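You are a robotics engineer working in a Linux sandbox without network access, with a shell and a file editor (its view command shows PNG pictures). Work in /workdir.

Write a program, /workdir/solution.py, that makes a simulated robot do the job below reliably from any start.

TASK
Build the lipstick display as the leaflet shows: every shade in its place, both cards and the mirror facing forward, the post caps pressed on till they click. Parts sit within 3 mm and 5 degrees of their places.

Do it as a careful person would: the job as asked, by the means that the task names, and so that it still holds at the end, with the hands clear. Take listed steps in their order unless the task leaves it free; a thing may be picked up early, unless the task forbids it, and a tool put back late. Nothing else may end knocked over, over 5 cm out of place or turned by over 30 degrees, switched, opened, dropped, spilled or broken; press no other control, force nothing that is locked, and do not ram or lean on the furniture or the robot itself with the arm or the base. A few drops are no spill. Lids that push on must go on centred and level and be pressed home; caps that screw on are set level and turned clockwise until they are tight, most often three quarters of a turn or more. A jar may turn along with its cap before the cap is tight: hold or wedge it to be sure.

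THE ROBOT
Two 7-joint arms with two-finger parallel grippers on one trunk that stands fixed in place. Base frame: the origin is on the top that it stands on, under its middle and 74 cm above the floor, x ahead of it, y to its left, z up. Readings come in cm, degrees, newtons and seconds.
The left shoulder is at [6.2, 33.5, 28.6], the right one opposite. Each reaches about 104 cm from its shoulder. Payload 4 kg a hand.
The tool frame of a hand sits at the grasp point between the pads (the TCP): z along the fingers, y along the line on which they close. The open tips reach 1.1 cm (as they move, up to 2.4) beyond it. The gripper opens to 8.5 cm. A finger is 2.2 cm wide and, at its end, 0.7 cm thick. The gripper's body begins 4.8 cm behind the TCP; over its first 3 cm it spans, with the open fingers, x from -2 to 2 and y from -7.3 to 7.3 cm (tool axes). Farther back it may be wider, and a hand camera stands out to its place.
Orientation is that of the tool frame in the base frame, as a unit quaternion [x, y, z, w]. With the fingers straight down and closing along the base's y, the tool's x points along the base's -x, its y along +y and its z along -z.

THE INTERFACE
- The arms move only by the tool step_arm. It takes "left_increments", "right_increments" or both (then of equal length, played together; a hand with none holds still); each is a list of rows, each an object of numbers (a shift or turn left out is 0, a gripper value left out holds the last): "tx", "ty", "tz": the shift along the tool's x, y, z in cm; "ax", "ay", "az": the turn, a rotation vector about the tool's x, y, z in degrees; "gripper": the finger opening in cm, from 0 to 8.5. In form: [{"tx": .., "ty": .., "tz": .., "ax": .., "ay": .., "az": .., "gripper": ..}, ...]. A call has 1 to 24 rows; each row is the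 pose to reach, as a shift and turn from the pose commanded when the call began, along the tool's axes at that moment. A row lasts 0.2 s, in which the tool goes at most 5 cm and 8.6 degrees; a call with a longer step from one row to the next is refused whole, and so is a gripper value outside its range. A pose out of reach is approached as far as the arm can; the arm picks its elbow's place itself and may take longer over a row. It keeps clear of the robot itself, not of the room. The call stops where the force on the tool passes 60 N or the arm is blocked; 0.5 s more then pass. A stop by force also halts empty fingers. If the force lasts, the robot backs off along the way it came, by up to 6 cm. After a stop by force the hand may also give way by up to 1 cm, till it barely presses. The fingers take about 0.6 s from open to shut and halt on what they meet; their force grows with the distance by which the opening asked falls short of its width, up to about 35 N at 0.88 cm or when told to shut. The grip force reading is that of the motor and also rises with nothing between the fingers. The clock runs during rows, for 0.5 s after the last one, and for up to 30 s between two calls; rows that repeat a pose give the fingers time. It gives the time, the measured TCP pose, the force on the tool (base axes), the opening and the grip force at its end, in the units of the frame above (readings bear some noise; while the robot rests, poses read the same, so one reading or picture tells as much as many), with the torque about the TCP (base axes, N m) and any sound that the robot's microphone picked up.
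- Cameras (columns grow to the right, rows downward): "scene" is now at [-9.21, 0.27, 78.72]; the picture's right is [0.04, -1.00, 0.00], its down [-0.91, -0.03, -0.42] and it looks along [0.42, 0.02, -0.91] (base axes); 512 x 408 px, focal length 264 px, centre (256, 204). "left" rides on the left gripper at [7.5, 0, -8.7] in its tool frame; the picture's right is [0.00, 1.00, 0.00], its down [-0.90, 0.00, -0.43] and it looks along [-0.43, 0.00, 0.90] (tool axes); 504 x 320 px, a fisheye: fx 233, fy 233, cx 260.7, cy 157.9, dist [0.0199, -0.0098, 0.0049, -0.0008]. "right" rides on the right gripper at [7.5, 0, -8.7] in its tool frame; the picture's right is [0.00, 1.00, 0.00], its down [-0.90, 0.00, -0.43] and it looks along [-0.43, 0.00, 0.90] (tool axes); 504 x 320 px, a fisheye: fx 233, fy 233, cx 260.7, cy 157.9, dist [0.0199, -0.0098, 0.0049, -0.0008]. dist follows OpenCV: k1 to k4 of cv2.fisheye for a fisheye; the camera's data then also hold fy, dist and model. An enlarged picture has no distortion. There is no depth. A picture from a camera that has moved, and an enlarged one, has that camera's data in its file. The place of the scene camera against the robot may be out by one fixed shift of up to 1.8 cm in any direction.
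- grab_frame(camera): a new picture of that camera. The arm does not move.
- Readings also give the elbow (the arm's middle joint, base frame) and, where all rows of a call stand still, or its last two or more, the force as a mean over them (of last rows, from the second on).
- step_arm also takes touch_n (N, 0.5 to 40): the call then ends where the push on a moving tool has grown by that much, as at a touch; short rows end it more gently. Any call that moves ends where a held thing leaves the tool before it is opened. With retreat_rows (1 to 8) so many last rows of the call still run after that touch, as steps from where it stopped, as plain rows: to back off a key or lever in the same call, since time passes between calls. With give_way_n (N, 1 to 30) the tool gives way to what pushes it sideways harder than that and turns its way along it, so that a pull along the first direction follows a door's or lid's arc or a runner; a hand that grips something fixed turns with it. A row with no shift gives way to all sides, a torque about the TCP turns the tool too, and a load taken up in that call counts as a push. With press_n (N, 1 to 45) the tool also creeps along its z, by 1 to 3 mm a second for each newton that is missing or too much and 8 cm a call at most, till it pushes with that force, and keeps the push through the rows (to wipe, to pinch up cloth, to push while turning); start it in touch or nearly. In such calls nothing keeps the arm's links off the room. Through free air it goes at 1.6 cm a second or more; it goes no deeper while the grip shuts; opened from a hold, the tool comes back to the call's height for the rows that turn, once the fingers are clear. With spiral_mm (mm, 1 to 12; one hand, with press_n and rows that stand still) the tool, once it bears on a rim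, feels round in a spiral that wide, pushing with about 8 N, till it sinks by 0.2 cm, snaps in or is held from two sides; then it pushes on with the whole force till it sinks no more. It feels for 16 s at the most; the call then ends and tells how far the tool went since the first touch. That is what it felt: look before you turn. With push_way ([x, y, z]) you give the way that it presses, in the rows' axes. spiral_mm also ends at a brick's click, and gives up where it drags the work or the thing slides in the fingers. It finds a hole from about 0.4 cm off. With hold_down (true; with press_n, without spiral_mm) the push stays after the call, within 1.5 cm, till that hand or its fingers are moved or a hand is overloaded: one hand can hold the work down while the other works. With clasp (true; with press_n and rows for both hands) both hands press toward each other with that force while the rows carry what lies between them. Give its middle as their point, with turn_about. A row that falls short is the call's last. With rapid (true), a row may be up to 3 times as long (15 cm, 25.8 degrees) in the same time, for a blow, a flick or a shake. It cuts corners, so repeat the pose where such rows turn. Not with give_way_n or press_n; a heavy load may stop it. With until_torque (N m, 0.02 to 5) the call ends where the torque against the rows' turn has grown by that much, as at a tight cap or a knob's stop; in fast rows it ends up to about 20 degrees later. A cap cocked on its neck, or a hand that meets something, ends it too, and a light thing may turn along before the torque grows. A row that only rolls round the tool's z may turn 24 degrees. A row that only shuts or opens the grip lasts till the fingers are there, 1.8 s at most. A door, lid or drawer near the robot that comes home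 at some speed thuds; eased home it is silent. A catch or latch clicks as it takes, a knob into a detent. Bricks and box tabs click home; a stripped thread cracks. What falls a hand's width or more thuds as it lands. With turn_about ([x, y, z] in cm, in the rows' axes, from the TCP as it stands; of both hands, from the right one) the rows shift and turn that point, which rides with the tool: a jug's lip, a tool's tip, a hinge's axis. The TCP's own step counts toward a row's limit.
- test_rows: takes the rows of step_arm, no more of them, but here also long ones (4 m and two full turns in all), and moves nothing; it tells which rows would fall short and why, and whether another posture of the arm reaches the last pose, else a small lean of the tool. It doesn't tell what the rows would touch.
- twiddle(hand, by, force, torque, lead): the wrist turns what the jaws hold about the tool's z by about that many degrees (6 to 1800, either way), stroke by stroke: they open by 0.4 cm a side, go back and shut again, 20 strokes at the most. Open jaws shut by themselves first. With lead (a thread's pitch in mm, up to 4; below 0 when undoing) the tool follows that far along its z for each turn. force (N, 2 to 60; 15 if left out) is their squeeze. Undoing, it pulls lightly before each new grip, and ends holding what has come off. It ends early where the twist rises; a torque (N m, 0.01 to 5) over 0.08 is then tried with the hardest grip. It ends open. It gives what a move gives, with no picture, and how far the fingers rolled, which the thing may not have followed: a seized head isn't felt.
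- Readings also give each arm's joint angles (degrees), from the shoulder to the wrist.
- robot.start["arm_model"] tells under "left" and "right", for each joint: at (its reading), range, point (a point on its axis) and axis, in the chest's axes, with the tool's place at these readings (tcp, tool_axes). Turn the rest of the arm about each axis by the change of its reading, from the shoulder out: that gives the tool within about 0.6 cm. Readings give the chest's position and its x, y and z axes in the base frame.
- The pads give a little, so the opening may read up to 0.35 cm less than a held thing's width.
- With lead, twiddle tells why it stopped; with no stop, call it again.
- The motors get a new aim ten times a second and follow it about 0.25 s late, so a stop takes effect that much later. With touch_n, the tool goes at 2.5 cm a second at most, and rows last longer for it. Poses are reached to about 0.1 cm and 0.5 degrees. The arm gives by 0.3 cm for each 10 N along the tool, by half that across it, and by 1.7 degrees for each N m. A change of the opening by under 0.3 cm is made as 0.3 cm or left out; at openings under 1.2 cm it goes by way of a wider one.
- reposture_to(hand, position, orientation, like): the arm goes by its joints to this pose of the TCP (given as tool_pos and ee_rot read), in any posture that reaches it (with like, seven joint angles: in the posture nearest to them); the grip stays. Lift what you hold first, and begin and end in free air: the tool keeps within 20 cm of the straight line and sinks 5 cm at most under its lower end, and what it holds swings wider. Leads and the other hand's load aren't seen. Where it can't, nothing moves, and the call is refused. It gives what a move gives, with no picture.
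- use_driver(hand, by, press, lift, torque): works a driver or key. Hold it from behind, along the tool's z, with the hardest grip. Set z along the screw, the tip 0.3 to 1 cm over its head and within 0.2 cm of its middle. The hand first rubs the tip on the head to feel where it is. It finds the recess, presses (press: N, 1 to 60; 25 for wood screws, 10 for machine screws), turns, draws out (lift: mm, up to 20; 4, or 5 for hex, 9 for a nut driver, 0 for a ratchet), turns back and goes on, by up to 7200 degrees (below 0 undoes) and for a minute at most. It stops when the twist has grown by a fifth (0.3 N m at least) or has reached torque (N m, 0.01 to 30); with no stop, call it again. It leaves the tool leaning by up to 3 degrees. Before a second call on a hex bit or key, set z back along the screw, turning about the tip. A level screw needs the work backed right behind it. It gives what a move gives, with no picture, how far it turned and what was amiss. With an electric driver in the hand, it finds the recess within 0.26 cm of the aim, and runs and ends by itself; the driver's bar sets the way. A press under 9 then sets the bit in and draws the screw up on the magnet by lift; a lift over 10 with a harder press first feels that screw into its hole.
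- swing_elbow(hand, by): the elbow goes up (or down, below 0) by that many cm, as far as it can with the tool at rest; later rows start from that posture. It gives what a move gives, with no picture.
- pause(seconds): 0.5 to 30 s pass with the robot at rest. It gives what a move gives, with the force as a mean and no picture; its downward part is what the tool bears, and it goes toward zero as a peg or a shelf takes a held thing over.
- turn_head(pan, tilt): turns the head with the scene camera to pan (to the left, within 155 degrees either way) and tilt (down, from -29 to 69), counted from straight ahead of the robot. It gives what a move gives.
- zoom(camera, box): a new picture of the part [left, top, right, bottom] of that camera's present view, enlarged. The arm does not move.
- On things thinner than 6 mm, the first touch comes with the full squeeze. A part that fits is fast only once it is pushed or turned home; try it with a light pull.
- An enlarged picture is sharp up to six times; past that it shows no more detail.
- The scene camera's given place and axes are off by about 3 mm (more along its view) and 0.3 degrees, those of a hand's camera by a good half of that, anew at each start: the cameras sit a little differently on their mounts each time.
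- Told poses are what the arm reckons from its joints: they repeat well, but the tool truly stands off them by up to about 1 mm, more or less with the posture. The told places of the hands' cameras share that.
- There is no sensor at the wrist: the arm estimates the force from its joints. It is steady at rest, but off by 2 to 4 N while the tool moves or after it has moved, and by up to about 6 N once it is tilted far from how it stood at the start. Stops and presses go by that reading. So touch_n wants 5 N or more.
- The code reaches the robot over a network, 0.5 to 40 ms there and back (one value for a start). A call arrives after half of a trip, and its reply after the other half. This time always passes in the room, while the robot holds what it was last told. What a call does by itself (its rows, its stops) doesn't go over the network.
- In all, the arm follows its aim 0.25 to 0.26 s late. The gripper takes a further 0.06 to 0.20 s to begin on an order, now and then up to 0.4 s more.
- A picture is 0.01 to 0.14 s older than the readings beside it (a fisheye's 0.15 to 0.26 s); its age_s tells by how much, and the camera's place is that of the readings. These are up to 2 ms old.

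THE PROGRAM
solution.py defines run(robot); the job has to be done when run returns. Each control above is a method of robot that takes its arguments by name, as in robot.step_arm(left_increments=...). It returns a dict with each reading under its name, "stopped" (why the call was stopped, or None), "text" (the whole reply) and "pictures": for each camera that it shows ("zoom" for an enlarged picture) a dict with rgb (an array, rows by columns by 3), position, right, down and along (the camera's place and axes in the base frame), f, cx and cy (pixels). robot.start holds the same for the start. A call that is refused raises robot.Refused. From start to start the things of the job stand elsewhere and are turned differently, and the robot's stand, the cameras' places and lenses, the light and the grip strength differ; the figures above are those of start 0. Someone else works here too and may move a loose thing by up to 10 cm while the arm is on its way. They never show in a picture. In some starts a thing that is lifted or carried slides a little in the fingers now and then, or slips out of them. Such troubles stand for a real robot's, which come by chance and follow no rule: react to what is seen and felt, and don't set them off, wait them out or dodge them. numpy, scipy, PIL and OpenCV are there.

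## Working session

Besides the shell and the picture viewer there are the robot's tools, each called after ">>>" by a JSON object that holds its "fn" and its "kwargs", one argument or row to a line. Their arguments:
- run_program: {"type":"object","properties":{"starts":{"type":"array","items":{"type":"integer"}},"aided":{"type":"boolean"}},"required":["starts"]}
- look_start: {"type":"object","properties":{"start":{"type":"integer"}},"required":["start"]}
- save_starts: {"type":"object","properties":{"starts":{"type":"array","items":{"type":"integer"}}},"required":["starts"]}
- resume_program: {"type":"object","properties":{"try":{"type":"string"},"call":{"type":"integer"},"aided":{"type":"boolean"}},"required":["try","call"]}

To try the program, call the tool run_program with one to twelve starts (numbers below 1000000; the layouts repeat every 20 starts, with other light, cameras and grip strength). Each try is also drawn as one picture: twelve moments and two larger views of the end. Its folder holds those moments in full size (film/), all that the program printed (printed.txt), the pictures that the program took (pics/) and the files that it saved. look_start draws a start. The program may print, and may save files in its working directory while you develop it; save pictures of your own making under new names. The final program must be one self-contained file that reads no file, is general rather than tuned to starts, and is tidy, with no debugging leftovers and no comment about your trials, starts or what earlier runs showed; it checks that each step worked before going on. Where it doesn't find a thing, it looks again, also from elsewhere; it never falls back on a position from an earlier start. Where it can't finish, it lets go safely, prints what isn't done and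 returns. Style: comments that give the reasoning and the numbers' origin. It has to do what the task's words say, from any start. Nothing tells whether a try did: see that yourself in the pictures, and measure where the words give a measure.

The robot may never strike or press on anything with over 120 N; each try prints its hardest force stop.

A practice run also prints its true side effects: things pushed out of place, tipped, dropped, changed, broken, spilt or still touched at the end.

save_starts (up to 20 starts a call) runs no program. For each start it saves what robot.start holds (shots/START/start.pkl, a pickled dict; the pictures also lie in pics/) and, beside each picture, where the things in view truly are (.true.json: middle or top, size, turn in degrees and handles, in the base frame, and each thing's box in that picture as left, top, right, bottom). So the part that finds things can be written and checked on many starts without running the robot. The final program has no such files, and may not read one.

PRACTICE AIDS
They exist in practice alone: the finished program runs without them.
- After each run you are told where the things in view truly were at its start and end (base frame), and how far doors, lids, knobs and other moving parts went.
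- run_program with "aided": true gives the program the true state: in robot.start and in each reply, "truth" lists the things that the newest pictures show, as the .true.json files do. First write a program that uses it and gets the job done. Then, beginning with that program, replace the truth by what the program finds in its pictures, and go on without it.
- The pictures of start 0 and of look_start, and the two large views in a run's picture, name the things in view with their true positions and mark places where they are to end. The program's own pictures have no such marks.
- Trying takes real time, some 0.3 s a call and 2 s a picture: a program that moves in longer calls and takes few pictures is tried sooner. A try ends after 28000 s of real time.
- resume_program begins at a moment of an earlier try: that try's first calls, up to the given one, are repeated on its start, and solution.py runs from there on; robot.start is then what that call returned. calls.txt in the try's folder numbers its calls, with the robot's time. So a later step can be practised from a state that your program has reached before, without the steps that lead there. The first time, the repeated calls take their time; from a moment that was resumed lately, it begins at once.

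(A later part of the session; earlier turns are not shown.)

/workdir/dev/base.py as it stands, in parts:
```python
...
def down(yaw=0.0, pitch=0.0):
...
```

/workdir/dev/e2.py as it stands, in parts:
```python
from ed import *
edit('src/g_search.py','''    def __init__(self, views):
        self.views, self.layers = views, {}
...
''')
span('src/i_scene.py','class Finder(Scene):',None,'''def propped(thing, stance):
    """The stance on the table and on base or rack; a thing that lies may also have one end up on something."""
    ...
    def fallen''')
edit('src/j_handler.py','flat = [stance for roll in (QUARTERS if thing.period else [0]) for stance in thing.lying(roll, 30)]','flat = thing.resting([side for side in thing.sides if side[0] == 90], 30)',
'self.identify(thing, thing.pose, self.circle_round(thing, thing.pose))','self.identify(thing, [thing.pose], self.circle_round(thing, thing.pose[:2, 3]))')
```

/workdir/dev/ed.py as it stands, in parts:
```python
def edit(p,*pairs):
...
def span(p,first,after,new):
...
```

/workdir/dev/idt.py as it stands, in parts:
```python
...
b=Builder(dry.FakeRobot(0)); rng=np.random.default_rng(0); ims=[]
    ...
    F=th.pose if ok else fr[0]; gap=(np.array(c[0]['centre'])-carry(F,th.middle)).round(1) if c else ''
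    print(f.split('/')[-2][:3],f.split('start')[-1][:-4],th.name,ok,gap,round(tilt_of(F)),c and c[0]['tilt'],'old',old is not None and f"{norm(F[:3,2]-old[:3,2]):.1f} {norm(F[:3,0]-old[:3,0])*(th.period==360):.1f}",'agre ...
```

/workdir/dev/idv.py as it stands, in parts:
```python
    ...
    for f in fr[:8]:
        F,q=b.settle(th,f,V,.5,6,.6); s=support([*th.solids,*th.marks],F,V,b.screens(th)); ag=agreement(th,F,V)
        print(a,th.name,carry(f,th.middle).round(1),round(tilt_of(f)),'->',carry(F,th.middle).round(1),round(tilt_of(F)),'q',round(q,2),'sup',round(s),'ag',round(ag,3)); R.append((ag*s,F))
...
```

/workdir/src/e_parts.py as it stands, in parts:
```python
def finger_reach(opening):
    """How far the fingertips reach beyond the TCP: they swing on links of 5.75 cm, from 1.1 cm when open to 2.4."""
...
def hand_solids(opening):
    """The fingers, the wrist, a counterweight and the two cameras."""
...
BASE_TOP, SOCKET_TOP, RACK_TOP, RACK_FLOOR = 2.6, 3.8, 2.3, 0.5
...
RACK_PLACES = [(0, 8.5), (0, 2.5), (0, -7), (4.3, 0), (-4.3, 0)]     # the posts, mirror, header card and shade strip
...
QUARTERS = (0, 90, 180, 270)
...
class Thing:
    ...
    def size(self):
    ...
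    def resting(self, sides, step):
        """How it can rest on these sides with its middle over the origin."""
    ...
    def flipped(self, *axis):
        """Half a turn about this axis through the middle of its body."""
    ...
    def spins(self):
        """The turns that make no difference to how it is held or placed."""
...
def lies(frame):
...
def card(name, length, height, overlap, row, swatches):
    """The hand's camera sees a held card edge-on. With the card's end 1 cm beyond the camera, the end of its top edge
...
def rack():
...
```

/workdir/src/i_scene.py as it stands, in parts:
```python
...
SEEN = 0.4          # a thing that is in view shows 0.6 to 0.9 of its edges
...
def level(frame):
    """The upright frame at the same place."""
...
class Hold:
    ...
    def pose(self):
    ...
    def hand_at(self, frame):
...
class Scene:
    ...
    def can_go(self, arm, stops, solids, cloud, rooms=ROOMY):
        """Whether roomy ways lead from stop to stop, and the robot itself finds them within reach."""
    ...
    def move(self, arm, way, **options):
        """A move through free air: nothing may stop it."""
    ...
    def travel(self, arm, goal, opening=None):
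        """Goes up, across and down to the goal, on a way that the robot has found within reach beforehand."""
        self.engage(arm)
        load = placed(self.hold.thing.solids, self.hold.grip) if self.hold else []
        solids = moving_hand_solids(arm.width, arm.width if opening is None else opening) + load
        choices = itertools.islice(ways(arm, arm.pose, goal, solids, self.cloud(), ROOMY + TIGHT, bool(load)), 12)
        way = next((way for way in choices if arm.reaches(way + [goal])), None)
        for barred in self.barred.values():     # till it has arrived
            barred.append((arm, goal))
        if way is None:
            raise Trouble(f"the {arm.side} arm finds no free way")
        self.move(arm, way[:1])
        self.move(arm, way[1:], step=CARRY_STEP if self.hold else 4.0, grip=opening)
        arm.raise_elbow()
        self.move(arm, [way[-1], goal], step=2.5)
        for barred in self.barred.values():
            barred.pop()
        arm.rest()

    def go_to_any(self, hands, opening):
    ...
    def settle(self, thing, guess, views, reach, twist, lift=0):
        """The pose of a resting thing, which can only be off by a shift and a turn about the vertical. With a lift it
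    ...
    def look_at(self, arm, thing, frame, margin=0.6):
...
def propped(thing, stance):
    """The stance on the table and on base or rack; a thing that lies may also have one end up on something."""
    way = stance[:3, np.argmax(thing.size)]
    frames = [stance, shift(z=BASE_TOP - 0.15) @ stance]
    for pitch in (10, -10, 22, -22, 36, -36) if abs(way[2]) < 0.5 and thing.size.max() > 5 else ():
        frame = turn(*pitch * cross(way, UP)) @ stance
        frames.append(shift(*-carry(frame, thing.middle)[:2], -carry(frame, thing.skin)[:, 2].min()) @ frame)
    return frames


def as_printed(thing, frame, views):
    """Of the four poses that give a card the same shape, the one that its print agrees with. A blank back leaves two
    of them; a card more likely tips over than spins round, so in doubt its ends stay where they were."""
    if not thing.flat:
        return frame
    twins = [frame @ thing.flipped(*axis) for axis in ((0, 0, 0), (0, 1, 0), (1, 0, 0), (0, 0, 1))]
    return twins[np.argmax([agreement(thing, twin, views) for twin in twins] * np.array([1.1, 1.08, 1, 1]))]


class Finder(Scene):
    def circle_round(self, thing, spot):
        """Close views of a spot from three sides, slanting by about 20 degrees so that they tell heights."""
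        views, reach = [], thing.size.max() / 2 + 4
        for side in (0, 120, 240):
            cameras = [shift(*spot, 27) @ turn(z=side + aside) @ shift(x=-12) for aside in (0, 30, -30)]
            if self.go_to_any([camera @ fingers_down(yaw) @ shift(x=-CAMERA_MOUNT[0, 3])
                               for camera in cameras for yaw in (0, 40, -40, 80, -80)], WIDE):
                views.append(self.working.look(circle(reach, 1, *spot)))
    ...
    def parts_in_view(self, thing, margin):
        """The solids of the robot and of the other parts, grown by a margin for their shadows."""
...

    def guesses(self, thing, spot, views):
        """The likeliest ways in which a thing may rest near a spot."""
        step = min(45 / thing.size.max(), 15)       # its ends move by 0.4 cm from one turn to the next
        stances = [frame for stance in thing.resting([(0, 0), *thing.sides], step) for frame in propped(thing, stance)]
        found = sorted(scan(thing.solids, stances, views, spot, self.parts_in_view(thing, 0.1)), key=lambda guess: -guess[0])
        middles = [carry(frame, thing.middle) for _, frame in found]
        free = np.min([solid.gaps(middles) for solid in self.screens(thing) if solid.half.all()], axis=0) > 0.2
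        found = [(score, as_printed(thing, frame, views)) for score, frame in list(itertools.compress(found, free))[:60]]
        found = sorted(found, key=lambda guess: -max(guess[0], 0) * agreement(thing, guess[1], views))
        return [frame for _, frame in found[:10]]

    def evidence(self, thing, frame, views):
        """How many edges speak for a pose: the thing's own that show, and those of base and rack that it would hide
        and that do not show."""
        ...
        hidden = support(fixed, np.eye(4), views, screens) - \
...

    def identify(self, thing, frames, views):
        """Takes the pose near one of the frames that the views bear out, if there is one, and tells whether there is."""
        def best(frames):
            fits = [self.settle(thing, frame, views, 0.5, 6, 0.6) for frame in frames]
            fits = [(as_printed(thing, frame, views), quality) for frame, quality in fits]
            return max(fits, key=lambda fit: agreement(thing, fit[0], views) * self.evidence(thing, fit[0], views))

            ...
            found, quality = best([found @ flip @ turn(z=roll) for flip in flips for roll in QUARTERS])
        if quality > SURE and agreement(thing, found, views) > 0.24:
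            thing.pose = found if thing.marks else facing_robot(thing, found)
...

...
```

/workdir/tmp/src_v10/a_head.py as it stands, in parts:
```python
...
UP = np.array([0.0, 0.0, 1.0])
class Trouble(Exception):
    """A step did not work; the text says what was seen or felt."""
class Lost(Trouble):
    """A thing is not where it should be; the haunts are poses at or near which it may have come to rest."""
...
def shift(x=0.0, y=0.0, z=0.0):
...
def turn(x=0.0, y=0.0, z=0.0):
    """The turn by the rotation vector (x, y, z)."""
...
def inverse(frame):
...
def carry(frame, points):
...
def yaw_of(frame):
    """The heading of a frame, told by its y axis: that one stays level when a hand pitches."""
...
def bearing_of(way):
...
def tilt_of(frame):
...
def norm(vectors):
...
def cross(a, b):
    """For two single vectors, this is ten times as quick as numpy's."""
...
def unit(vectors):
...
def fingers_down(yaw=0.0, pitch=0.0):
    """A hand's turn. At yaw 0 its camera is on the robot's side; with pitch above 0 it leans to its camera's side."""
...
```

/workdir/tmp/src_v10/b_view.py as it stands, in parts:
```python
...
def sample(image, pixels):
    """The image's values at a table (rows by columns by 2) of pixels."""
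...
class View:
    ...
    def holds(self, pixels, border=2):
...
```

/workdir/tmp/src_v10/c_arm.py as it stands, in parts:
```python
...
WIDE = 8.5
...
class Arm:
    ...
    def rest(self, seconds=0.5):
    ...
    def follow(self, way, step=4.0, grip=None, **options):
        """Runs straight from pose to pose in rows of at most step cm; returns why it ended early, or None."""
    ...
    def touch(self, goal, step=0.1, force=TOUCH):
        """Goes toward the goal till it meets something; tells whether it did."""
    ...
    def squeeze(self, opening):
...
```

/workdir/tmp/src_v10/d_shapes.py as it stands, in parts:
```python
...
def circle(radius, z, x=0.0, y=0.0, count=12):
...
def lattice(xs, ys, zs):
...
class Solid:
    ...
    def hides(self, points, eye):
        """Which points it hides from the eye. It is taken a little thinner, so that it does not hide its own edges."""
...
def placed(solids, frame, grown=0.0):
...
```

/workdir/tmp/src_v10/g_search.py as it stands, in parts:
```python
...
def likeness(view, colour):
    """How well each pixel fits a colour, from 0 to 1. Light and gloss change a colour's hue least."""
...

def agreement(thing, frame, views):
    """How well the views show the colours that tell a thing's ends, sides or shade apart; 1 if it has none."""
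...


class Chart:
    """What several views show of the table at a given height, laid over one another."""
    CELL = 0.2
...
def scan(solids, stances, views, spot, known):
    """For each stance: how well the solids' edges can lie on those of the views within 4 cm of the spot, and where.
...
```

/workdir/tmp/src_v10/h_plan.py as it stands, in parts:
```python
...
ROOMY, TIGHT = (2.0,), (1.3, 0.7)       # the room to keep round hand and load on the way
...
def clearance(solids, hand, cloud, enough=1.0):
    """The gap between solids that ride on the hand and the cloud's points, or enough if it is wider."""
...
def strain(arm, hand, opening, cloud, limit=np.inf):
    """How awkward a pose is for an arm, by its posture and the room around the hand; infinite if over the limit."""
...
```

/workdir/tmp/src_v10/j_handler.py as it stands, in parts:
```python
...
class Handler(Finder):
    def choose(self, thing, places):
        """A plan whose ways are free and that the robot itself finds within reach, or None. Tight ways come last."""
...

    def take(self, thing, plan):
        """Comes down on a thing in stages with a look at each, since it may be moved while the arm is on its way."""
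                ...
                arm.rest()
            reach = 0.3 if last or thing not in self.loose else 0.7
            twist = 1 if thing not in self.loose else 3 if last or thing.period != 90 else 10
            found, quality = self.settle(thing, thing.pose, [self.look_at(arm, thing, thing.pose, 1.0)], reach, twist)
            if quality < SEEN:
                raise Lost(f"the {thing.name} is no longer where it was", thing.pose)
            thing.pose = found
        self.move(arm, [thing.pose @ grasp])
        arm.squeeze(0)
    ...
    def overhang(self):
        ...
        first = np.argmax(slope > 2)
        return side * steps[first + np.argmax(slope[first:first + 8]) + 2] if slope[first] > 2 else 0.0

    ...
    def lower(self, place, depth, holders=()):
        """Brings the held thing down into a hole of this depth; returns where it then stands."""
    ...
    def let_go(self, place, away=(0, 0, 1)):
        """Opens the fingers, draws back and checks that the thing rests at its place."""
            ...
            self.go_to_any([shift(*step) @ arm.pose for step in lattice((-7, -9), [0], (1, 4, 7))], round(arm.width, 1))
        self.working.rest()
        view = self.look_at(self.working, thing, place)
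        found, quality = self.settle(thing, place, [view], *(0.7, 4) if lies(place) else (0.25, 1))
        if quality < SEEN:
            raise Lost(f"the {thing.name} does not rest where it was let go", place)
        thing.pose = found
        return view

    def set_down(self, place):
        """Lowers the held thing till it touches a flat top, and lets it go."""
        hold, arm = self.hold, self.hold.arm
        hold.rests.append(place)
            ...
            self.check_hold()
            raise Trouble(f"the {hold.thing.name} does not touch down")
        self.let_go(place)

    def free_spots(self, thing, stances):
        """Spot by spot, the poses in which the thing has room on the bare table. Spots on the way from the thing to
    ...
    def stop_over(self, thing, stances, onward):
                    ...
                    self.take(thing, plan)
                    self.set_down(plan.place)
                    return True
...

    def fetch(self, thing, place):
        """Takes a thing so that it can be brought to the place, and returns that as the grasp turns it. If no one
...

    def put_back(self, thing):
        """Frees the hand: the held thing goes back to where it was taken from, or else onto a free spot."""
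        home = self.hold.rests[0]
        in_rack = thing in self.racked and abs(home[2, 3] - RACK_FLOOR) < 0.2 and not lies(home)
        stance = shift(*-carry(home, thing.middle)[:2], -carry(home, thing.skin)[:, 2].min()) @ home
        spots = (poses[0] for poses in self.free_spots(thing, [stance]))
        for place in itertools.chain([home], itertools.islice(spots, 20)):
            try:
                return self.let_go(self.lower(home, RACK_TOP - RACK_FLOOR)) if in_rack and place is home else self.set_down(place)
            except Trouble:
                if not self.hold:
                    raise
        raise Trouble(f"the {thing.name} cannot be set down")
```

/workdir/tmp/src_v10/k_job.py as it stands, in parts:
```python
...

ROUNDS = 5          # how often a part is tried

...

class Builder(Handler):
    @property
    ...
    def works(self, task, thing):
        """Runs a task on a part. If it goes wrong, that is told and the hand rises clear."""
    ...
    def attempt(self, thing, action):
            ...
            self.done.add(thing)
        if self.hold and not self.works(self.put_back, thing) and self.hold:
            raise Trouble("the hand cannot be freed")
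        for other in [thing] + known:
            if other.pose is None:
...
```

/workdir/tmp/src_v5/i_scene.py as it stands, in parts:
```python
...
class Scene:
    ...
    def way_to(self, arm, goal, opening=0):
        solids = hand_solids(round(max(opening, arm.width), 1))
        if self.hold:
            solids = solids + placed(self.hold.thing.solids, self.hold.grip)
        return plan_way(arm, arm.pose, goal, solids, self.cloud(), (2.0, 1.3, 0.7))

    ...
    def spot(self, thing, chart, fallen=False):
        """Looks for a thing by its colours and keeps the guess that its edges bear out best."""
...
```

```bash
cd /workdir/dev && cat > e_tmp.py <<'EOF'
from ed import *
span('src/g_search.py','def agreement(','class Chart','''def agreement(thing, frame, views, screens):
    """How well the views show the colours that tell a thing's ends, sides or shade apart; 1 if it has none. A colour
    that no view can see counts half."""
    result, screens = 1.0, placed(thing.solids, frame) + screens
    for patch in thing.tells:
        points, shown = carry(frame, patch.points), []
        for view in views:
            pixels = view.pixels(points)
            seen = view.holds(pixels) & ~np.any([solid.hides(points, view.eye) for solid in screens], 0)
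            shown += list(sample(likeness(view, patch.colour), pixels[None])[0, seen])
        share = np.mean(shown) if shown else patch.wanted / 2
        result *= (share if patch.wanted else 1 - share) ** (1 / len(thing.tells))
    return result


''')
span('src/i_scene.py','def as_printed(','class Finder','')
span('src/i_scene.py','    def guesses(','    def evidence(','''    def agreement(self, thing, frame, views):
        return agreement(thing, frame, views, [placed(top.solids, top.pose)[0] for top in (self.base, self.rack)])

    def as_printed(self, thing, frame, views):
        """Of the four poses that give a card the same shape, the one that its print agrees with. A blank back leaves
        two of them; a card more likely tips over than spins round, so in doubt its ends stay where they were."""
        if not thing.flat:
            return frame
        twins = [frame @ thing.flipped(*axis) for axis in ((0, 0, 0), (0, 1, 0), (1, 0, 0), (0, 0, 1))]
        return twins[np.argmax(np.multiply([self.agreement(thing, twin, views) for twin in twins], (1.1, 1.08, 1, 1)))]

    def guesses(self, thing, spot, views):
        """The likeliest ways in which a thing may rest near a spot."""
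        step = min(45 / thing.size.max(), 15)       # its ends move by 0.4 cm from one turn to the next
        stances = [frame for stance in thing.resting([(0, 0), *thing.sides], step) for frame in propped(thing, stance)]
        found = sorted(scan(thing.solids, stances, views, spot, self.parts_in_view(thing, 0.1)), key=lambda guess: -guess[0])
        middles = [carry(frame, thing.middle) for _, frame in found]
        free = np.min([solid.gaps(middles) for solid in self.screens(thing) if solid.half.all()], axis=0) > 0.1
        found = [(score, self.as_printed(thing, frame, views)) for score, frame in list(itertools.compress(found, free))[:60]]
        found = sorted(found, key=lambda guess: -max(guess[0], 0) * self.agreement(thing, guess[1], views))
        return [frame for _, frame in found[:10]]

''')
edit('src/i_scene.py','[(as_printed(','[(self.as_printed(','fit: agreement(','fit: self.agreement(','and agreement(','and self.agreement(',
'''    frames = [stance, shift(z=BASE_TOP - 0.15) @ stance]''','''    frames = [stance, shift(z=(BASE_TOP + RACK_TOP) / 2) @ stance]''')
edit('dev/idt.py','agreement(replace','b.agreement(replace'); edit('dev/idc.py','agreement(replace','b.agreement(replace'); edit('dev/idv.py','ag=agreement','ag=b.agreement')

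edit('src/j_handler.py','''    def take(self, thing, plan):''','''    def look_again(self, arm, thing, reach, twist):
        """Checks that a thing rests where it is thought to, and notes just where."""
        arm.rest()
        view = self.look_at(arm, thing, thing.pose, 1.0)
        found, quality = self.settle(thing, thing.pose, [view], reach, twist)
        if quality < SEEN:
            raise Lost(f"the {thing.name} is not at the place where it should be", thing.pose)
        thing.pose = found
        return view

    def take(self, thing, plan):''','''                arm.rest()
            reach = 0.3 if''','''            reach = 0.3 if''','''            found, quality = self.settle(thing, thing.pose, [self.look_at(arm, thing, thing.pose, 1.0)], reach, twist)
            if quality < SEEN:
                raise Lost(f"the {thing.name} is no longer where it was", thing.pose)
            thing.pose = found
''','''            self.look_again(arm, thing, reach, twist)
''','''        self.working.rest()
        view = self.look_at(self.working, thing, place)
        found, quality = self.settle(thing, place, [view], *(0.7, 4) if lies(place) else (0.25, 1))
        if quality < SEEN:
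            raise Lost(f"the {thing.name} does not rest where it was let go", place)
        thing.pose = found
        return view
''','''        return self.look_again(self.working, thing, *(0.7, 4) if lies(place) else (0.25, 1))
''','''    def set_down(self, place):
        """Lowers the held thing till it touches a flat top, and lets it go."""
''','''    def touch_down(self, place):
        """Lowers the held thing till it touches a flat top."""
''','''does not touch down")
        self.let_go(place)
''','''does not touch down")
        return place
''','self.set_down(plan.place)','self.let_go(self.touch_down(plan.place))',
'''        return side * steps[first + np.argmax(slope[first:first + 8]) + 2] if slope[first] > 2 else 0.0''',
'''        seen = slope[first] > 2 and view.holds(pixels).all()
        return side * steps[first + np.argmax(slope[first:first + 8]) + 2] if seen else 0.0''')
span('src/j_handler.py','    def fetch(',None,'''    def put_back(self, thing):
        """Frees the hand: the held thing goes back to where it was taken from, or else onto a free spot, or else
        straight down."""
        home, arm = self.hold.rests[0], self.hold.arm
        in_rack = thing in self.racked and abs(home[2, 3] - RACK_FLOOR) < 0.2 and not lies(home)
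        stance = shift(*-carry(home, thing.middle)[:2], -carry(home, thing.skin)[:, 2].min()) @ home
        spots = (poses[0] for poses in self.free_spots(thing, [stance]))
        for place in itertools.chain([home], itertools.islice(spots, 20)):
            try:
                return self.let_go(self.lower(home, RACK_TOP - RACK_FLOOR) if in_rack and place is home else self.touch_down(place))
            except Trouble:
                if not self.hold:
                    raise
        arm.touch(shift(z=-arm.pose[2, 3]) @ arm.pose, 0.3)
        self.let_go(self.hold.pose)


# ---------------------------------------------------------------------------------------------------------------------
# Getting at a thing that has fallen
# ---------------------------------------------------------------------------------------------------------------------

DRAG_OPENING, SCOOP_OPENING = 1.3, 4.0


def fingertips_on(spots, heading):
    """Poses that put the lowest part of the fingertips on one of the spots, square to a heading; the upright first."""
    tips = lattice((-1.1, 1.1), np.multiply((-1, 1), DRAG_OPENING / 2 + 0.7), [finger_reach(DRAG_OPENING)])
    for (pitch, roll), yaw in itertools.product(((0, 0), (20, 0), (-20, 0), (0, 20), (0, -20), (40, 0), (-40, 0)), QUARTERS):
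        hand = fingers_down(heading + yaw, pitch) @ turn(x=roll)
        corners = carry(hand, tips)
        toe = corners[corners[:, 2] < corners[:, 2].min() + 0.05].mean(0)
        yield from (shift(*spot - toe) @ hand for spot in spots)


def scoops(card, frame):
    """Ways to take a lying card by its faces at the frame's top edge: one pad goes under that edge and tips the card up
    to 45 or 60 degrees, where both can close on it. Each way is the raised card and the hand before, under and on it."""
    slope, edge = 90 - tilt_of(frame), card.size[2] * UP
    for angle in np.maximum(np.subtract((45, 60), slope), 0) if slope > -10 else ():
        raised = level(frame) @ turn(*angle * unit(cross(frame[:3, 2], UP))) @ pose(axes=frame[:3, :3])
        lift = carry(raised, edge) - carry(frame, edge)
        aside = raised[:3, 0] * np.sign(raised[2, 0]) * min(SCOOP_OPENING / 2 - 0.45, norm(lift))
        for grasp in card.low_grasps:
            under = shift(*aside - lift) @ raised @ grasp.hand
            yield raised, [under @ shift(z=-4), under, raised @ grasp.hand]


class Fetcher(Handler):
    def easiest(self, choices, opening, cloud):
        """Of choices that each end with a list of poses for the hand, those that an arm can follow, the easiest first."""
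        def rate(arm, hands):
            cost = 0
            for hand in hands:
                cost += strain(arm, hand, opening, cloud) if cost < np.inf else 0
            return cost

        rated = [(rate(arm, choice[-1]), arm, choice) for choice in choices for arm in self.arms]
        return [(arm, *choice) for cost, arm, choice in sorted(rated, key=lambda item: item[0]) if cost < np.inf][:8]

    def drag(self, thing, steps, floor=None):
        """Presses the fingertips on a lying thing and draws it along by the first of the level steps that is free. With
        a floor, they press only where that bears the thing. Returns only if no hand can do so."""
        cloud, axes = self.cloud(thing), np.argsort(-thing.size)
        skin, ground = carry(thing.pose, thing.skin), RACK_TOP if floor else carry(thing.pose, thing.skin)[:, 2].min()
        shares = lattice((0, 0.2, -0.2), (0, 0.25, -0.25, 0.42, -0.42) if floor else [0], [0])[:, np.argsort(axes)]
        spots = [skin[norm((skin - spot)[:, :2]) < 0.5] for spot in carry(thing.pose, thing.middle + shares * thing.size)]
        spots = [np.r_[near[:, :2].mean(0), near[:, 2].max()] for near in spots if len(near)]
        above = cloud[cloud[:, 2] > ground + 0.3]
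        for step in steps:
            gaps = [clearance(thing.solids, shift(*share * step[:2], 0.2) @ thing.pose, above) for share in np.linspace(0, 1, 7)]
            borne = [spot for spot in spots if not floor or floor.gaps([spot - UP, spot + step - UP]).max() < 0]
            hands = fingertips_on(borne if min(gaps) > min(gaps[0], 0.1) - 0.1 else [], bearing_of(thing.pose[:3, axes[0]]))
            choices = [[[shift(*share * step) @ hand for share in (0, 1, 0.5)]] for hand in hands]
            for arm, (hand, *_) in self.easiest(choices, DRAG_OPENING, cloud):
                if self.can_go(arm, [shift(z=3) @ hand], hand_solids(DRAG_OPENING), cloud, ROOMY + TIGHT):
                    self.travel(arm, shift(z=3) @ hand, DRAG_OPENING)
                    self.look_again(arm, thing, 0.3, 2)
                    self.move(arm, [shift(z=1) @ hand])
                    if arm.touch(shift(z=-1) @ hand):
                        arm.follow([shift(z=-0.25) @ arm.pose])     # the arm gives, which makes about 8 N
                        arm.follow([shift(*step) @ arm.pose], step=0.3, touch_n=20)
                    self.move(arm, [shift(z=3) @ arm.pose], step=0.5)
                    raise Lost(f"the {thing.name} lay out of the fingers' reach and has been drawn aside",
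                               shift(*step) @ thing.pose, thing.pose)

    def draw_clear(self, thing):
        """Drags a thing that lies too close to others to where the fingers fit round it."""
        def graspable(step):
            return any(strain(arm, shift(*step) @ thing.pose @ spin @ grasp.hand, min(grasp.width + 2, WIDE), cloud) < np.inf
                       for grasp in thing.low_grasps for spin in thing.spins()[::2] for arm in self.arms)

        cloud = self.cloud(thing)
        steps = sorted((*circle(3, 0), *circle(6, 0), *circle(10, 0)), key=lambda step: norm(step) / 4
                       - clearance(thing.solids, shift(*step[:2], 5) @ thing.pose, cloud, 6))
        self.drag(thing, filter(graspable, steps))

    def scoop(self, card, frame, rest):
        """Takes a fallen card at the frame's top edge, if a hand can; the hold then counts from that frame."""
        cloud = self.cloud(card)
        for arm, raised, hands in self.easiest(scoops(card, frame), SCOOP_OPENING, cloud):
            if self.can_go(arm, hands[:1], hand_solids(SCOOP_OPENING), cloud, ROOMY + TIGHT):
                before = card.pose
                self.travel(arm, hands[0], SCOOP_OPENING)
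                self.look_again(arm, card, 0.3, 2)
                raised, _, *way = (card.pose @ inverse(before) @ frame for frame in (raised, *hands))
                card.pose, card.haunts = None, (card.pose,)
                self.move(arm, way, step=0.4, touch_n=10)
                arm.squeeze(0)
                if abs(arm.width - card.size[0]) > 0.15:
                    raise Lost(f"the fingers closed to {arm.width:.1f} cm, not on the {card.name}", before)
                self.hold = Hold(arm, card, inverse(arm.pose) @ raised, arm.width, [rest])
                self.move(arm, [shift(z=3) @ arm.pose], step=0.6)
                return True
        return False

    def tip_over(self, card):
        """Leans a card that is held upside down on the rack and lets it fall flat, with its top edge to the rear, where
        a hand gets under it best."""
        hold, cloud = self.hold, self.cloud()
        for y, yaw in itertools.product((0, 2.5, 5), (0, 180)):
            leaning, *fall = (self.rack.pose @ shift(3.5, y, RACK_TOP + 0.1) @ turn(y=-lean) @ turn(z=yaw) for lean in (25, 60, 90))
            if all(clearance(card.solids, shift(z=1) @ frame, cloud) > 0.3 for frame in (leaning, *fall)) \\
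                    and strain(hold.arm, hold.hand_at(leaning), 1.3, cloud) < np.inf:
                self.touch_down(leaning)
                return self.let_go(fall[-1] @ card.flipped(0, 1, 0), -hold.arm.pose[:3, 2])
        raise Trouble(f"there is no room to turn the {card.name} over")

    def right_card(self, card):
        """One move toward getting a fallen card back into its slot in the rack. It would buckle if it were gripped by
        its edges, so it can only be taken where one of them juts out over the rack."""
        slot, middle = self.rack.pose @ shift(*RACK_PLACES[self.racked.index(card)], RACK_FLOOR), carry(card.pose, card.middle)
        upside_down, cloud = card.pose @ card.flipped(0, 1, 0), self.cloud(card)
        if self.scoop(card, card.pose, slot):
            _, slot, _ = self.easiest([(slot @ spin, [self.hold.hand_at(slot @ spin)]) for spin in (turn(), turn(z=180))], 1.3, cloud)[0]
            self.let_go(self.lower(slot, RACK_TOP - RACK_FLOOR, [self.rack]))
        elif self.scoop(card, upside_down, upside_down):
            self.tip_over(card)
        else:
            for frame, side, y in itertools.product((card.pose, upside_down), (1, -1), (0, 2, -2, 4, -4)):
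                # Its middle stays an eighth of its height within the rack's edge.
                goal = carry(self.rack.pose, (side * (5.5 - card.size[2] / 8), (middle - self.rack.pose[:3, 3])[1] + y, RACK_TOP + 0.15))
                flat = shift(*goal) @ turn(z=yaw_of(frame)) @ turn(y=90 * np.sign(frame[:3, 2] @ turn(z=yaw_of(frame))[:3, 0])) @ shift(*-card.middle)
                if abs(goal - self.rack.pose[:3, 3])[1] < 9 and self.easiest(scoops(card, flat), SCOOP_OPENING, cloud):
                    self.drag(card, [(goal - middle) * (1, 1, 0)], placed(self.rack.solids, self.rack.pose)[0])
            raise Trouble(f"the {card.name} lies where no finger gets under it")
        raise Lost(f"the {card.name} had fallen and has been turned", card.pose)

    def fetch(self, thing, place):
        """Takes a thing so that it can be brought to the place, and returns that as the grasp turns it. If no one
        grasp will do, it is first stood on a free spot; if it lies in a tight place, it is even first laid on one."""
        if thing.flat and tilt_of(thing.pose) > 12:
            self.right_card(thing)
        places, upright = [place @ spin for spin in thing.spins()], [turn(z=yaw) for yaw in range(0, 360, 30)]
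        flat = thing.resting([side for side in thing.sides if side[0] == 90], 30)
        stand_up = partial(self.stop_over, thing, upright, lambda _: places)
        lay_out = partial(self.stop_over, thing, flat, lambda at: [shift(*at[:2, 3]) @ stance for stance in upright])
        # Standing it up first squares a thing and shows its sides, but the mirror's stem is rather thin to stand on.
        plan = None if thing.fallen and thing is not self.mirror else self.choose(thing, places)
        if plan is None and (thing in self.loose or thing.fallen):
            if stand_up() or thing.fallen and lay_out() and stand_up():
                if thing.marks:
                    self.identify(thing, [thing.pose], self.circle_round(thing, thing.pose[:2, 3]))
                plan = self.choose(thing, places)
            elif thing.fallen:
                self.draw_clear(thing)
        if plan is None:
            raise Trouble(f"no arm can bring the {thing.name} to its place")
        self.take(thing, plan)
        return plan.place
''')
edit('src/k_job.py','class Builder(Handler)','class Builder(Fetcher)','ROUNDS = 5 ','ROUNDS = 8 ','''        if self.hold and not self.works(self.put_back, thing) and self.hold:
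            raise Trouble("the hand cannot be freed")
''','''        if self.hold:
            self.works(self.put_back, thing)
''')
EOF
sleep 200; diff <(cat ../tmp/i_old?.txt | sed 's/ agree.*//') <(cat ../tmp/i_new?.txt | sed 's/ agree.*//') | grep '^[>]' | cut -c1-110 | head -20; wc -l ../tmp/i_new?.txt; python3 e_tmp.py
```

```text
> 026 2/id43 mirror True [-0.1 -0.   0. ] 0 0 old False
  31 ../tmp/i_new1.txt
  68 ../tmp/i_new2.txt
  99 total
```

```bash
cd /workdir; wc -l src/*.py; cat src/a_head.py src/b_view.py src/c_arm.py
```

```text
   107 src/a_head.py
    82 src/b_view.py
   189 src/c_arm.py
   111 src/d_shapes.py
   307 src/e_parts.py
   107 src/f_fit.py
   155 src/g_search.py
   153 src/h_plan.py
   363 src/i_scene.py
   396 src/j_handler.py
   131 src/k_job.py
  2101 total
"""Builds the lipstick display in the order of its leaflet.

Lengths are in cm, angles in degrees, forces in newtons; places are in the robot's base frame unless said otherwise.
"""
import itertools
from dataclasses import dataclass
from functools import cached_property, lru_cache, partial

import cv2
import numpy as np
from scipy.optimize import least_squares, linear_sum_assignment
from scipy.spatial.transform import Rotation

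UP = np.array([0.0, 0.0, 1.0])


class Trouble(Exception):
    """A step did not work; the text says what was seen or felt."""


class Lost(Trouble):
    """A thing is not where it should be; the haunts are poses at or near which it may have come to rest."""

    def __init__(self, text, *haunts):
        super().__init__(text)
        self.haunts = haunts


# ---------------------------------------------------------------------------------------------------------------------
# Poses, as 4 x 4 matrices
# ---------------------------------------------------------------------------------------------------------------------

def pose(place=(0, 0, 0), axes=None):
    result = np.eye(4)
    result[:3, 3] = place
    if axes is not None:
        result[:3, :3] = axes
    return result


def shift(x=0.0, y=0.0, z=0.0):
    return pose((x, y, z))


def turn(x=0.0, y=0.0, z=0.0):
    """The turn by the rotation vector (x, y, z)."""
    return pose(axes=cv2.Rodrigues(np.radians([float(x), float(y), float(z)]))[0])


def turn_of(frame):
    return Rotation.from_matrix(frame[:3, :3]).as_rotvec(degrees=True)


def inverse(frame):
    return pose(-frame[:3, :3].T @ frame[:3, 3], frame[:3, :3].T)


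def carry(frame, points):
    return np.asarray(points, float) @ frame[:3, :3].T + frame[:3, 3]


def yaw_of(frame):
    """The heading of a frame, told by its y axis: that one stays level when a hand pitches."""
    return np.degrees(np.arctan2(-frame[0, 1], frame[1, 1]))


def bearing_of(way):
    return np.degrees(np.arctan2(way[1], way[0]))


def tilt_of(frame):
    return np.degrees(np.arccos(np.clip(frame[2, 2], -1, 1)))


def wrap(angle, period=360.0):
    return (angle + period / 2) % period - period / 2


def norm(vectors):
    return np.sqrt(np.einsum("...i,...i", vectors, vectors))


def cross(a, b):
    """For two single vectors, this is ten times as quick as numpy's."""
    return np.array([a[1] * b[2] - a[2] * b[1], a[2] * b[0] - a[0] * b[2], a[0] * b[1] - a[1] * b[0]])


def unit(vectors):
    return vectors / np.maximum(norm(vectors), 1e-9)[..., None]


def fingers_down(yaw=0.0, pitch=0.0):
    """A hand's turn. At yaw 0 its camera is on the robot's side; with pitch above 0 it leans to its camera's side."""
    return turn(z=yaw) @ turn(y=180 - pitch)


def rows_apart(start, end, step=4.0):
    """How many rows of step cm and 8 degrees lie between two poses; the robot takes up to 5 cm and 8.6 degrees."""
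    return max(norm(end[:3, 3] - start[:3, 3]) / step, norm(turn_of(inverse(start) @ end)) / 8)


def between(start, end, share):
    """The pose that lies this share of the straight way from start to end."""
    result = start @ turn(*turn_of(inverse(start) @ end) * share)
    result[:3, 3] = start[:3, 3] + (end[:3, 3] - start[:3, 3]) * share
    return result



# ---------------------------------------------------------------------------------------------------------------------
# Pictures
# ---------------------------------------------------------------------------------------------------------------------

# The hand camera in the tool frame, from the robot's description; its axes are the picture's right, down and along.
CAMERA_MOUNT = pose((7.5, 0, -8.7), np.array([[0, -0.9028, -0.43], [1, 0, 0], [0, -0.43, 0.9028]]))


def camera_pose(picture):
    """The camera's pose as a picture tells it, with the rounded axes made square again."""
    left, _, right = np.linalg.svd(np.array([picture["right"], picture["down"], picture["along"]], float).T)
    return pose(picture["position"], left @ right)


def fisheye_pixels(lens, points):
    """Where points, given in the camera's frame, lie in the plain picture of a hand camera."""
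    aside = np.hypot(points[:, 0], points[:, 1]) + 1e-9
    angle = np.arctan2(aside, points[:, 2])
    radius = lens["f"] * angle * (1 + sum(k * angle ** (2 * i + 2) for i, k in enumerate(lens.get("dist", ()))))
    return points[:, :2] * (radius / aside)[:, None] + (lens["cx"], lens["cy"])


def sample(image, pixels):
    """The image's values at a table (rows by columns by 2) of pixels."""
    return cv2.remap(image, pixels.astype(np.float32), None, cv2.INTER_LINEAR, borderMode=cv2.BORDER_REPLICATE)


class View:
    """An enlarged picture (these have no distortion) with the poses of its camera and of the hand."""

    def __init__(self, picture, camera, hand, opening):
        self.rgb = np.asarray(picture["rgb"], np.uint8)
        self.focal = picture["f"]
        # Pixel centres lie at half numbers in the camera's data and at whole ones in an array.
        self.middle = np.array([picture["cx"], picture["cy"]]) - 0.5
        self.camera, self.hand, self.opening = camera, hand, opening
        self.likenesses = {}

    @property
    def eye(self):
        return self.camera[:3, 3]

    @cached_property
    def smooth(self):
        """The picture with less grain, and with its dark parts stretched so that edges show on the black base."""
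        return cv2.GaussianBlur(np.sqrt(self.rgb.astype(np.float32) + 5), (0, 0), 1.0)

    @cached_property
    def grain(self):
        """The slope from which on a change in the smooth picture is more likely an edge than grain or shade."""
        return 0.06 + 2 * np.median(norm(np.diff(self.smooth[::4], axis=1)))

    @cached_property
    def fingers(self):
        return placed(finger_solids(self.opening), self.hand, 0.1)

    @cached_property
    def weight(self):
        """How much each pixel counts: the steeper it looks down the more, and not at all where a finger is."""
        rays = np.dstack([*(np.indices(self.rgb.shape[:2])[::-1] - self.middle[:, None, None]) / self.focal,
                          np.ones(self.rgb.shape[:2])])
        return np.clip(-unit(rays) @ self.camera[2, :3], 0, 1).astype(np.float32) ** 2 * self.beside(self.fingers)

    def beside(self, solids):
        """For each pixel 0 if one of the solids covers it, else 1."""
        mask = np.ones(self.rgb.shape[:2], np.float32)
        for solid in solids:
            corners = solid.skin(100 if solid.shape == "box" else solid.half[0] / 2)
            corners = corners[carry(inverse(self.camera), corners)[:, 2] > 1]
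            if len(corners):
                cv2.fillConvexPoly(mask, cv2.convexHull(self.pixels(corners).astype(np.int32)), 0)
        return mask

    def pixels(self, points, camera=None):
        camera = self.camera if camera is None else camera
        local = (np.asarray(points, float) - camera[:3, 3]) @ camera[:3, :3]
        return self.middle + self.focal * local[..., :2] / np.maximum(local[..., 2:], 1e-3)

    def holds(self, pixels, border=2):
        return np.all((pixels >= border) & (pixels < np.array(self.rgb.shape[1::-1]) - 1 - border), axis=-1)

# ---------------------------------------------------------------------------------------------------------------------
# An arm
# ---------------------------------------------------------------------------------------------------------------------

WIDE = 8.5
TOUCH = 6       # the force reading wanders by up to 4 N
ROW_KEYS = ("tx", "ty", "tz", "ax", "ay", "az")
ROWS_A_CALL = 24
# Link lengths, from the joint axes in arm_model.
UPPER_ARM, FOREARM, WRIST_TO_TCP = 42.08, 31.43, 30.95
REACH = UPPER_ARM + FOREARM - 3.5       # nearer to straight, the elbow has to move fast
FOLDED = 24.3                           # from shoulder to wrist at the elbow's limit of 145 degrees


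def wrist_of(hand):
    return hand[:3, 3] - WRIST_TO_TCP * hand[:3, 2]


class Arm:
    """Moves one hand by poses in the base frame and takes its pictures."""

    def __init__(self, robot, side):
        self.robot, self.side = robot, side
        self.lens = robot.start["pictures"][side]
        model = robot.start["arm_model"][side]
        self.shoulder = np.array(robot.start["chest position"]) + (*model["point"][0][:2], model["point"][1][2])
        self.sign = 1 if side == "left" else -1
        self.mount = CAMERA_MOUNT       # where the camera truly sits; calibrate() finds it
        self.offset = np.zeros(3)       # from the places that this arm tells to the frame that both arms share
        self.bias = np.zeros(3)         # from the told TCP to the TCP that the told camera place stands for
        self.clicks = 0                 # how many clicks were heard while it moved
        self.note(robot.start)
        self.aim = self.pose            # the commanded pose: rows run along its axes

    def note(self, reply):
        self.reply = reply
        self.clicks += reply["text"].count("snap")
        self.told = pose(self.reading("tool_pos"), Rotation.from_quat(self.reading("ee_rot")).as_matrix())
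        return reply

    def reading(self, name):
        return np.array(self.reply[f"{self.side}_{name}"], float)

    @property
    def pose(self):
        return shift(*self.offset + self.bias) @ self.told

    @property
    def width(self):
        return float(self.reading("grip_width"))

    def call(self, name, **arguments):
        try:
            return getattr(self.robot, name)(**arguments)
        except self.robot.Refused as refusal:
            raise Trouble(f"{name} was refused: {refusal}") from None

    def rest(self, seconds=0.5):
        return self.note(self.call("pause", seconds=seconds))

    def rows(self, poses, start, grip=None):
        """Rows that take the hand from start through the poses. They count from the commanded pose, so the small gap
        between that and the measured pose is made up for."""
        result, turned = [], np.zeros(3)
        for goal in poses:
            short = turn_of(inverse(start) @ goal)      # past half a turn, the long way round is the one that is meant
            turned = min((short + laps * 360 * unit(short) for laps in (0, -1, 1)), key=lambda way: norm(way - turned))
            numbers = np.r_[self.aim[:3, :3].T @ (goal[:3, 3] - start[:3, 3]), turned]
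            result.append(dict(zip(ROW_KEYS, map(float, numbers)), **({} if grip is None else {"gripper": grip})))
        return result

    def follow(self, way, step=4.0, grip=None, **options):
        """Runs straight from pose to pose in rows of at most step cm; returns why it ended early, or None."""
        start, poses = self.pose, []
        for last, goal in zip([start] + list(way), way):
            count = max(int(np.ceil(rows_apart(last, goal, step) - 1e-6)), 1)
            poses += [between(last, goal, (i + 1) / count) for i in range(count)]
        for first in range(0, len(poses), ROWS_A_CALL):
            batch = poses[first:first + ROWS_A_CALL]
            rows = self.rows(batch, start, grip)
            self.note(self.call("step_arm", **{f"{self.side}_increments": rows}, **options))
            self.aim = self.aim @ inverse(start) @ batch[-1]
            if norm(turn_of(inverse(self.aim) @ self.pose)) > 1.0:      # twice what the arm's accuracy explains
                self.aim = self.pose
            if "out of reach" in self.reply["text"]:
                return "out of reach"
            if self.reply["stopped"]:
                return self.reply["stopped"]
            start = batch[-1]
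        return None

    def touch(self, goal, step=0.1, force=TOUCH):
        """Goes toward the goal till it meets something; tells whether it did."""
        return "force" in (self.follow([goal], step=step, touch_n=force) or "")

    def squeeze(self, opening):
        self.follow([self.pose], grip=opening)

    def press(self, force, rows=8, **options):
        """Pushes straight down with this force for some rows of 0.2 s."""
        still = {f"{self.side}_increments": [{"tx": 0.0}] * rows}
        self.note(self.call("step_arm", **still, press_n=force, push_way=list(map(float, -UP @ self.aim[:3, :3])), **options))

    def reaches(self, way):
        """Whether the robot says that the hand can pass through these poses from where it stands."""
        way = [self.pose] + list(way)
        while len(way) > ROWS_A_CALL + 1:       # the poses that lie closest together are left out first
            del way[1 + np.argmin([rows_apart(*pair) for pair in zip(way, way[2:])])]
        try:
            answer = self.call("test_rows", **{f"{self.side}_increments": self.rows(way[1:], way[0])})
        except Trouble:     # too many turns in all
            return False
        return "fall short" not in answer["text"]

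    def raise_elbow(self):
        """With the upper arm upright, the first and third joint share an axis and drift apart in a swing. Past a
        quarter turn that would flip the shoulder, so it is undone early, which hardly moves the hand."""
        self.note(self.call("swing_elbow", hand=self.side, by=10))
        joints, hand = self.reading("joint angles"), self.pose
        if abs(joints[2]) > 30:
            if abs(joints[2]) > 90:     # to flip back, the hand swings wide
                self.follow([shift(z=np.clip(self.headroom(hand), 0, 25)) @ hand], step=2.5)
            first = -self.sign * bearing_of(wrist_of(hand) - self.shoulder)
            like = first, joints[1] * np.cos(np.radians(joints[2])), 0, joints[3], 0, joints[5], joints[6]
            self.note(self.call("reposture_to", hand=self.side, position=self.reading("tool_pos").tolist(),
                                orientation=self.reading("ee_rot").tolist(), like=list(map(float, like))))
            self.aim = self.pose

    def headroom(self, hand):
        """How far the hand can rise from this pose before the arm is nearly straight."""
        to_wrist = wrist_of(hand) - self.shoulder
        return np.sqrt(max((REACH - 0.5) ** 2 - norm(to_wrist[:2]) ** 2, 0)) - to_wrist[2]

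    def wrist_turn(self, hand):
        """How far the last joint stands from the middle of its range with the elbow up; None if out of reach."""
        to_wrist = wrist_of(hand) - self.shoulder
        reach = norm(to_wrist)
        # The first joint ends 5 degrees short of straight back, so the wrist has to keep 12 degrees from there.
        if not FOLDED + 0.5 < reach < REACH or norm(to_wrist[:2]) < 10 or abs(bearing_of(to_wrist)) > 168:
            return None
        along, aside = unit(to_wrist), unit(cross(UP, to_wrist))
        cosine = (UPPER_ARM ** 2 + reach ** 2 - FOREARM ** 2) / (2 * UPPER_ARM * reach)
        forearm = unit(to_wrist - UPPER_ARM * (cosine * along + np.sqrt(1 - cosine ** 2) * cross(along, aside)))
        hinge = cross(forearm, hand[:3, 2])
        # A wrist that is nearly straight has to spin for a small lean, and it bends by 117 degrees at the most.
        if hinge @ aside < 0.15 or forearm @ hand[:3, 2] < np.cos(np.radians(110)):
            return None
        return np.degrees(np.arctan2(hinge @ hand[:3, 0], -hinge @ hand[:3, 1]))

    def swing(self, start, goal):
        """Poses that lead round the shoulder from start to goal and keep the first and last joint in range."""
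        def polar(hand, wrist_turn):
            place, first_joint = hand[:3, 3] - self.shoulder, bearing_of(wrist_of(hand) - self.shoulder)
            bearing, yaw = first_joint, first_joint + 180 + wrist_turn
            bearing, yaw = bearing + wrap(bearing_of(place) - bearing), yaw + wrap(yaw_of(hand) - yaw)
            return np.r_[bearing, norm(place[:2]), hand[2, 3], yaw, turn_of(inverse(fingers_down(yaw)) @ hand)]

        here = norm(start[:2, 3] - self.pose[:2, 3]) < 1 and norm(turn_of(inverse(start) @ self.pose)) < 5
        first = polar(start, -self.sign * self.reading("joint angles")[6] if here else self.wrist_turn(start) or 0)
        change = polar(goal, self.wrist_turn(goal) or 0) - first
        length = norm([np.radians(change[0]) * (first[1] + max(change[1], 0)), change[1], change[2]])
        count = int(max(length / 3.8, norm(change[3:]) / 7.5)) + 1
        return [shift(*self.shoulder[:2]) @ turn(z=bearing) @ shift(radius, 0, z) @ fingers_down(yaw - bearing) @ turn(*lean)
                for bearing, radius, z, yaw, *lean in first + np.outer(np.arange(1, count + 1) / count, change)]

    def look(self, points):
        """An enlarged picture that holds the points, as far as the camera sees them."""
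        pixels = fisheye_pixels(self.lens, carry(inverse(self.pose @ self.mount), points))
        low, high = pixels.min(0), pixels.max(0)
        return self.zoom(*low, *high)

    def look_round(self):
        """Two enlarged pictures that together show what lies under and beside the camera."""
        return [self.zoom(80, 2, 272, 192), self.zoom(249, 2, 441, 192)]

    def zoom(self, *box):
        size = np.array(self.lens["rgb"].shape[1::-1])
        low, high = np.clip(box[:2], 0, size), np.clip(box[2:], 0, size)
        half = np.maximum(high - low, size[0] / 6) / 2      # more than six times shows no more detail
        middle = np.clip((low + high) / 2, half, size - half)
        box = [int(round(edge)) for edge in (*middle - half, *middle + half)]
        picture = self.call("zoom", camera=self.side, box=box)["pictures"]["zoom"]
        # The camera's data have more digits than the tool's reading, so the hand's pose is taken from them.
        told = camera_pose(picture) @ inverse(CAMERA_MOUNT)
        self.bias = told[:3, 3] - self.told[:3, 3]
        self.told[:3, :3] = told[:3, :3]
        return View(picture, self.pose @ self.mount, self.pose, self.width)
```

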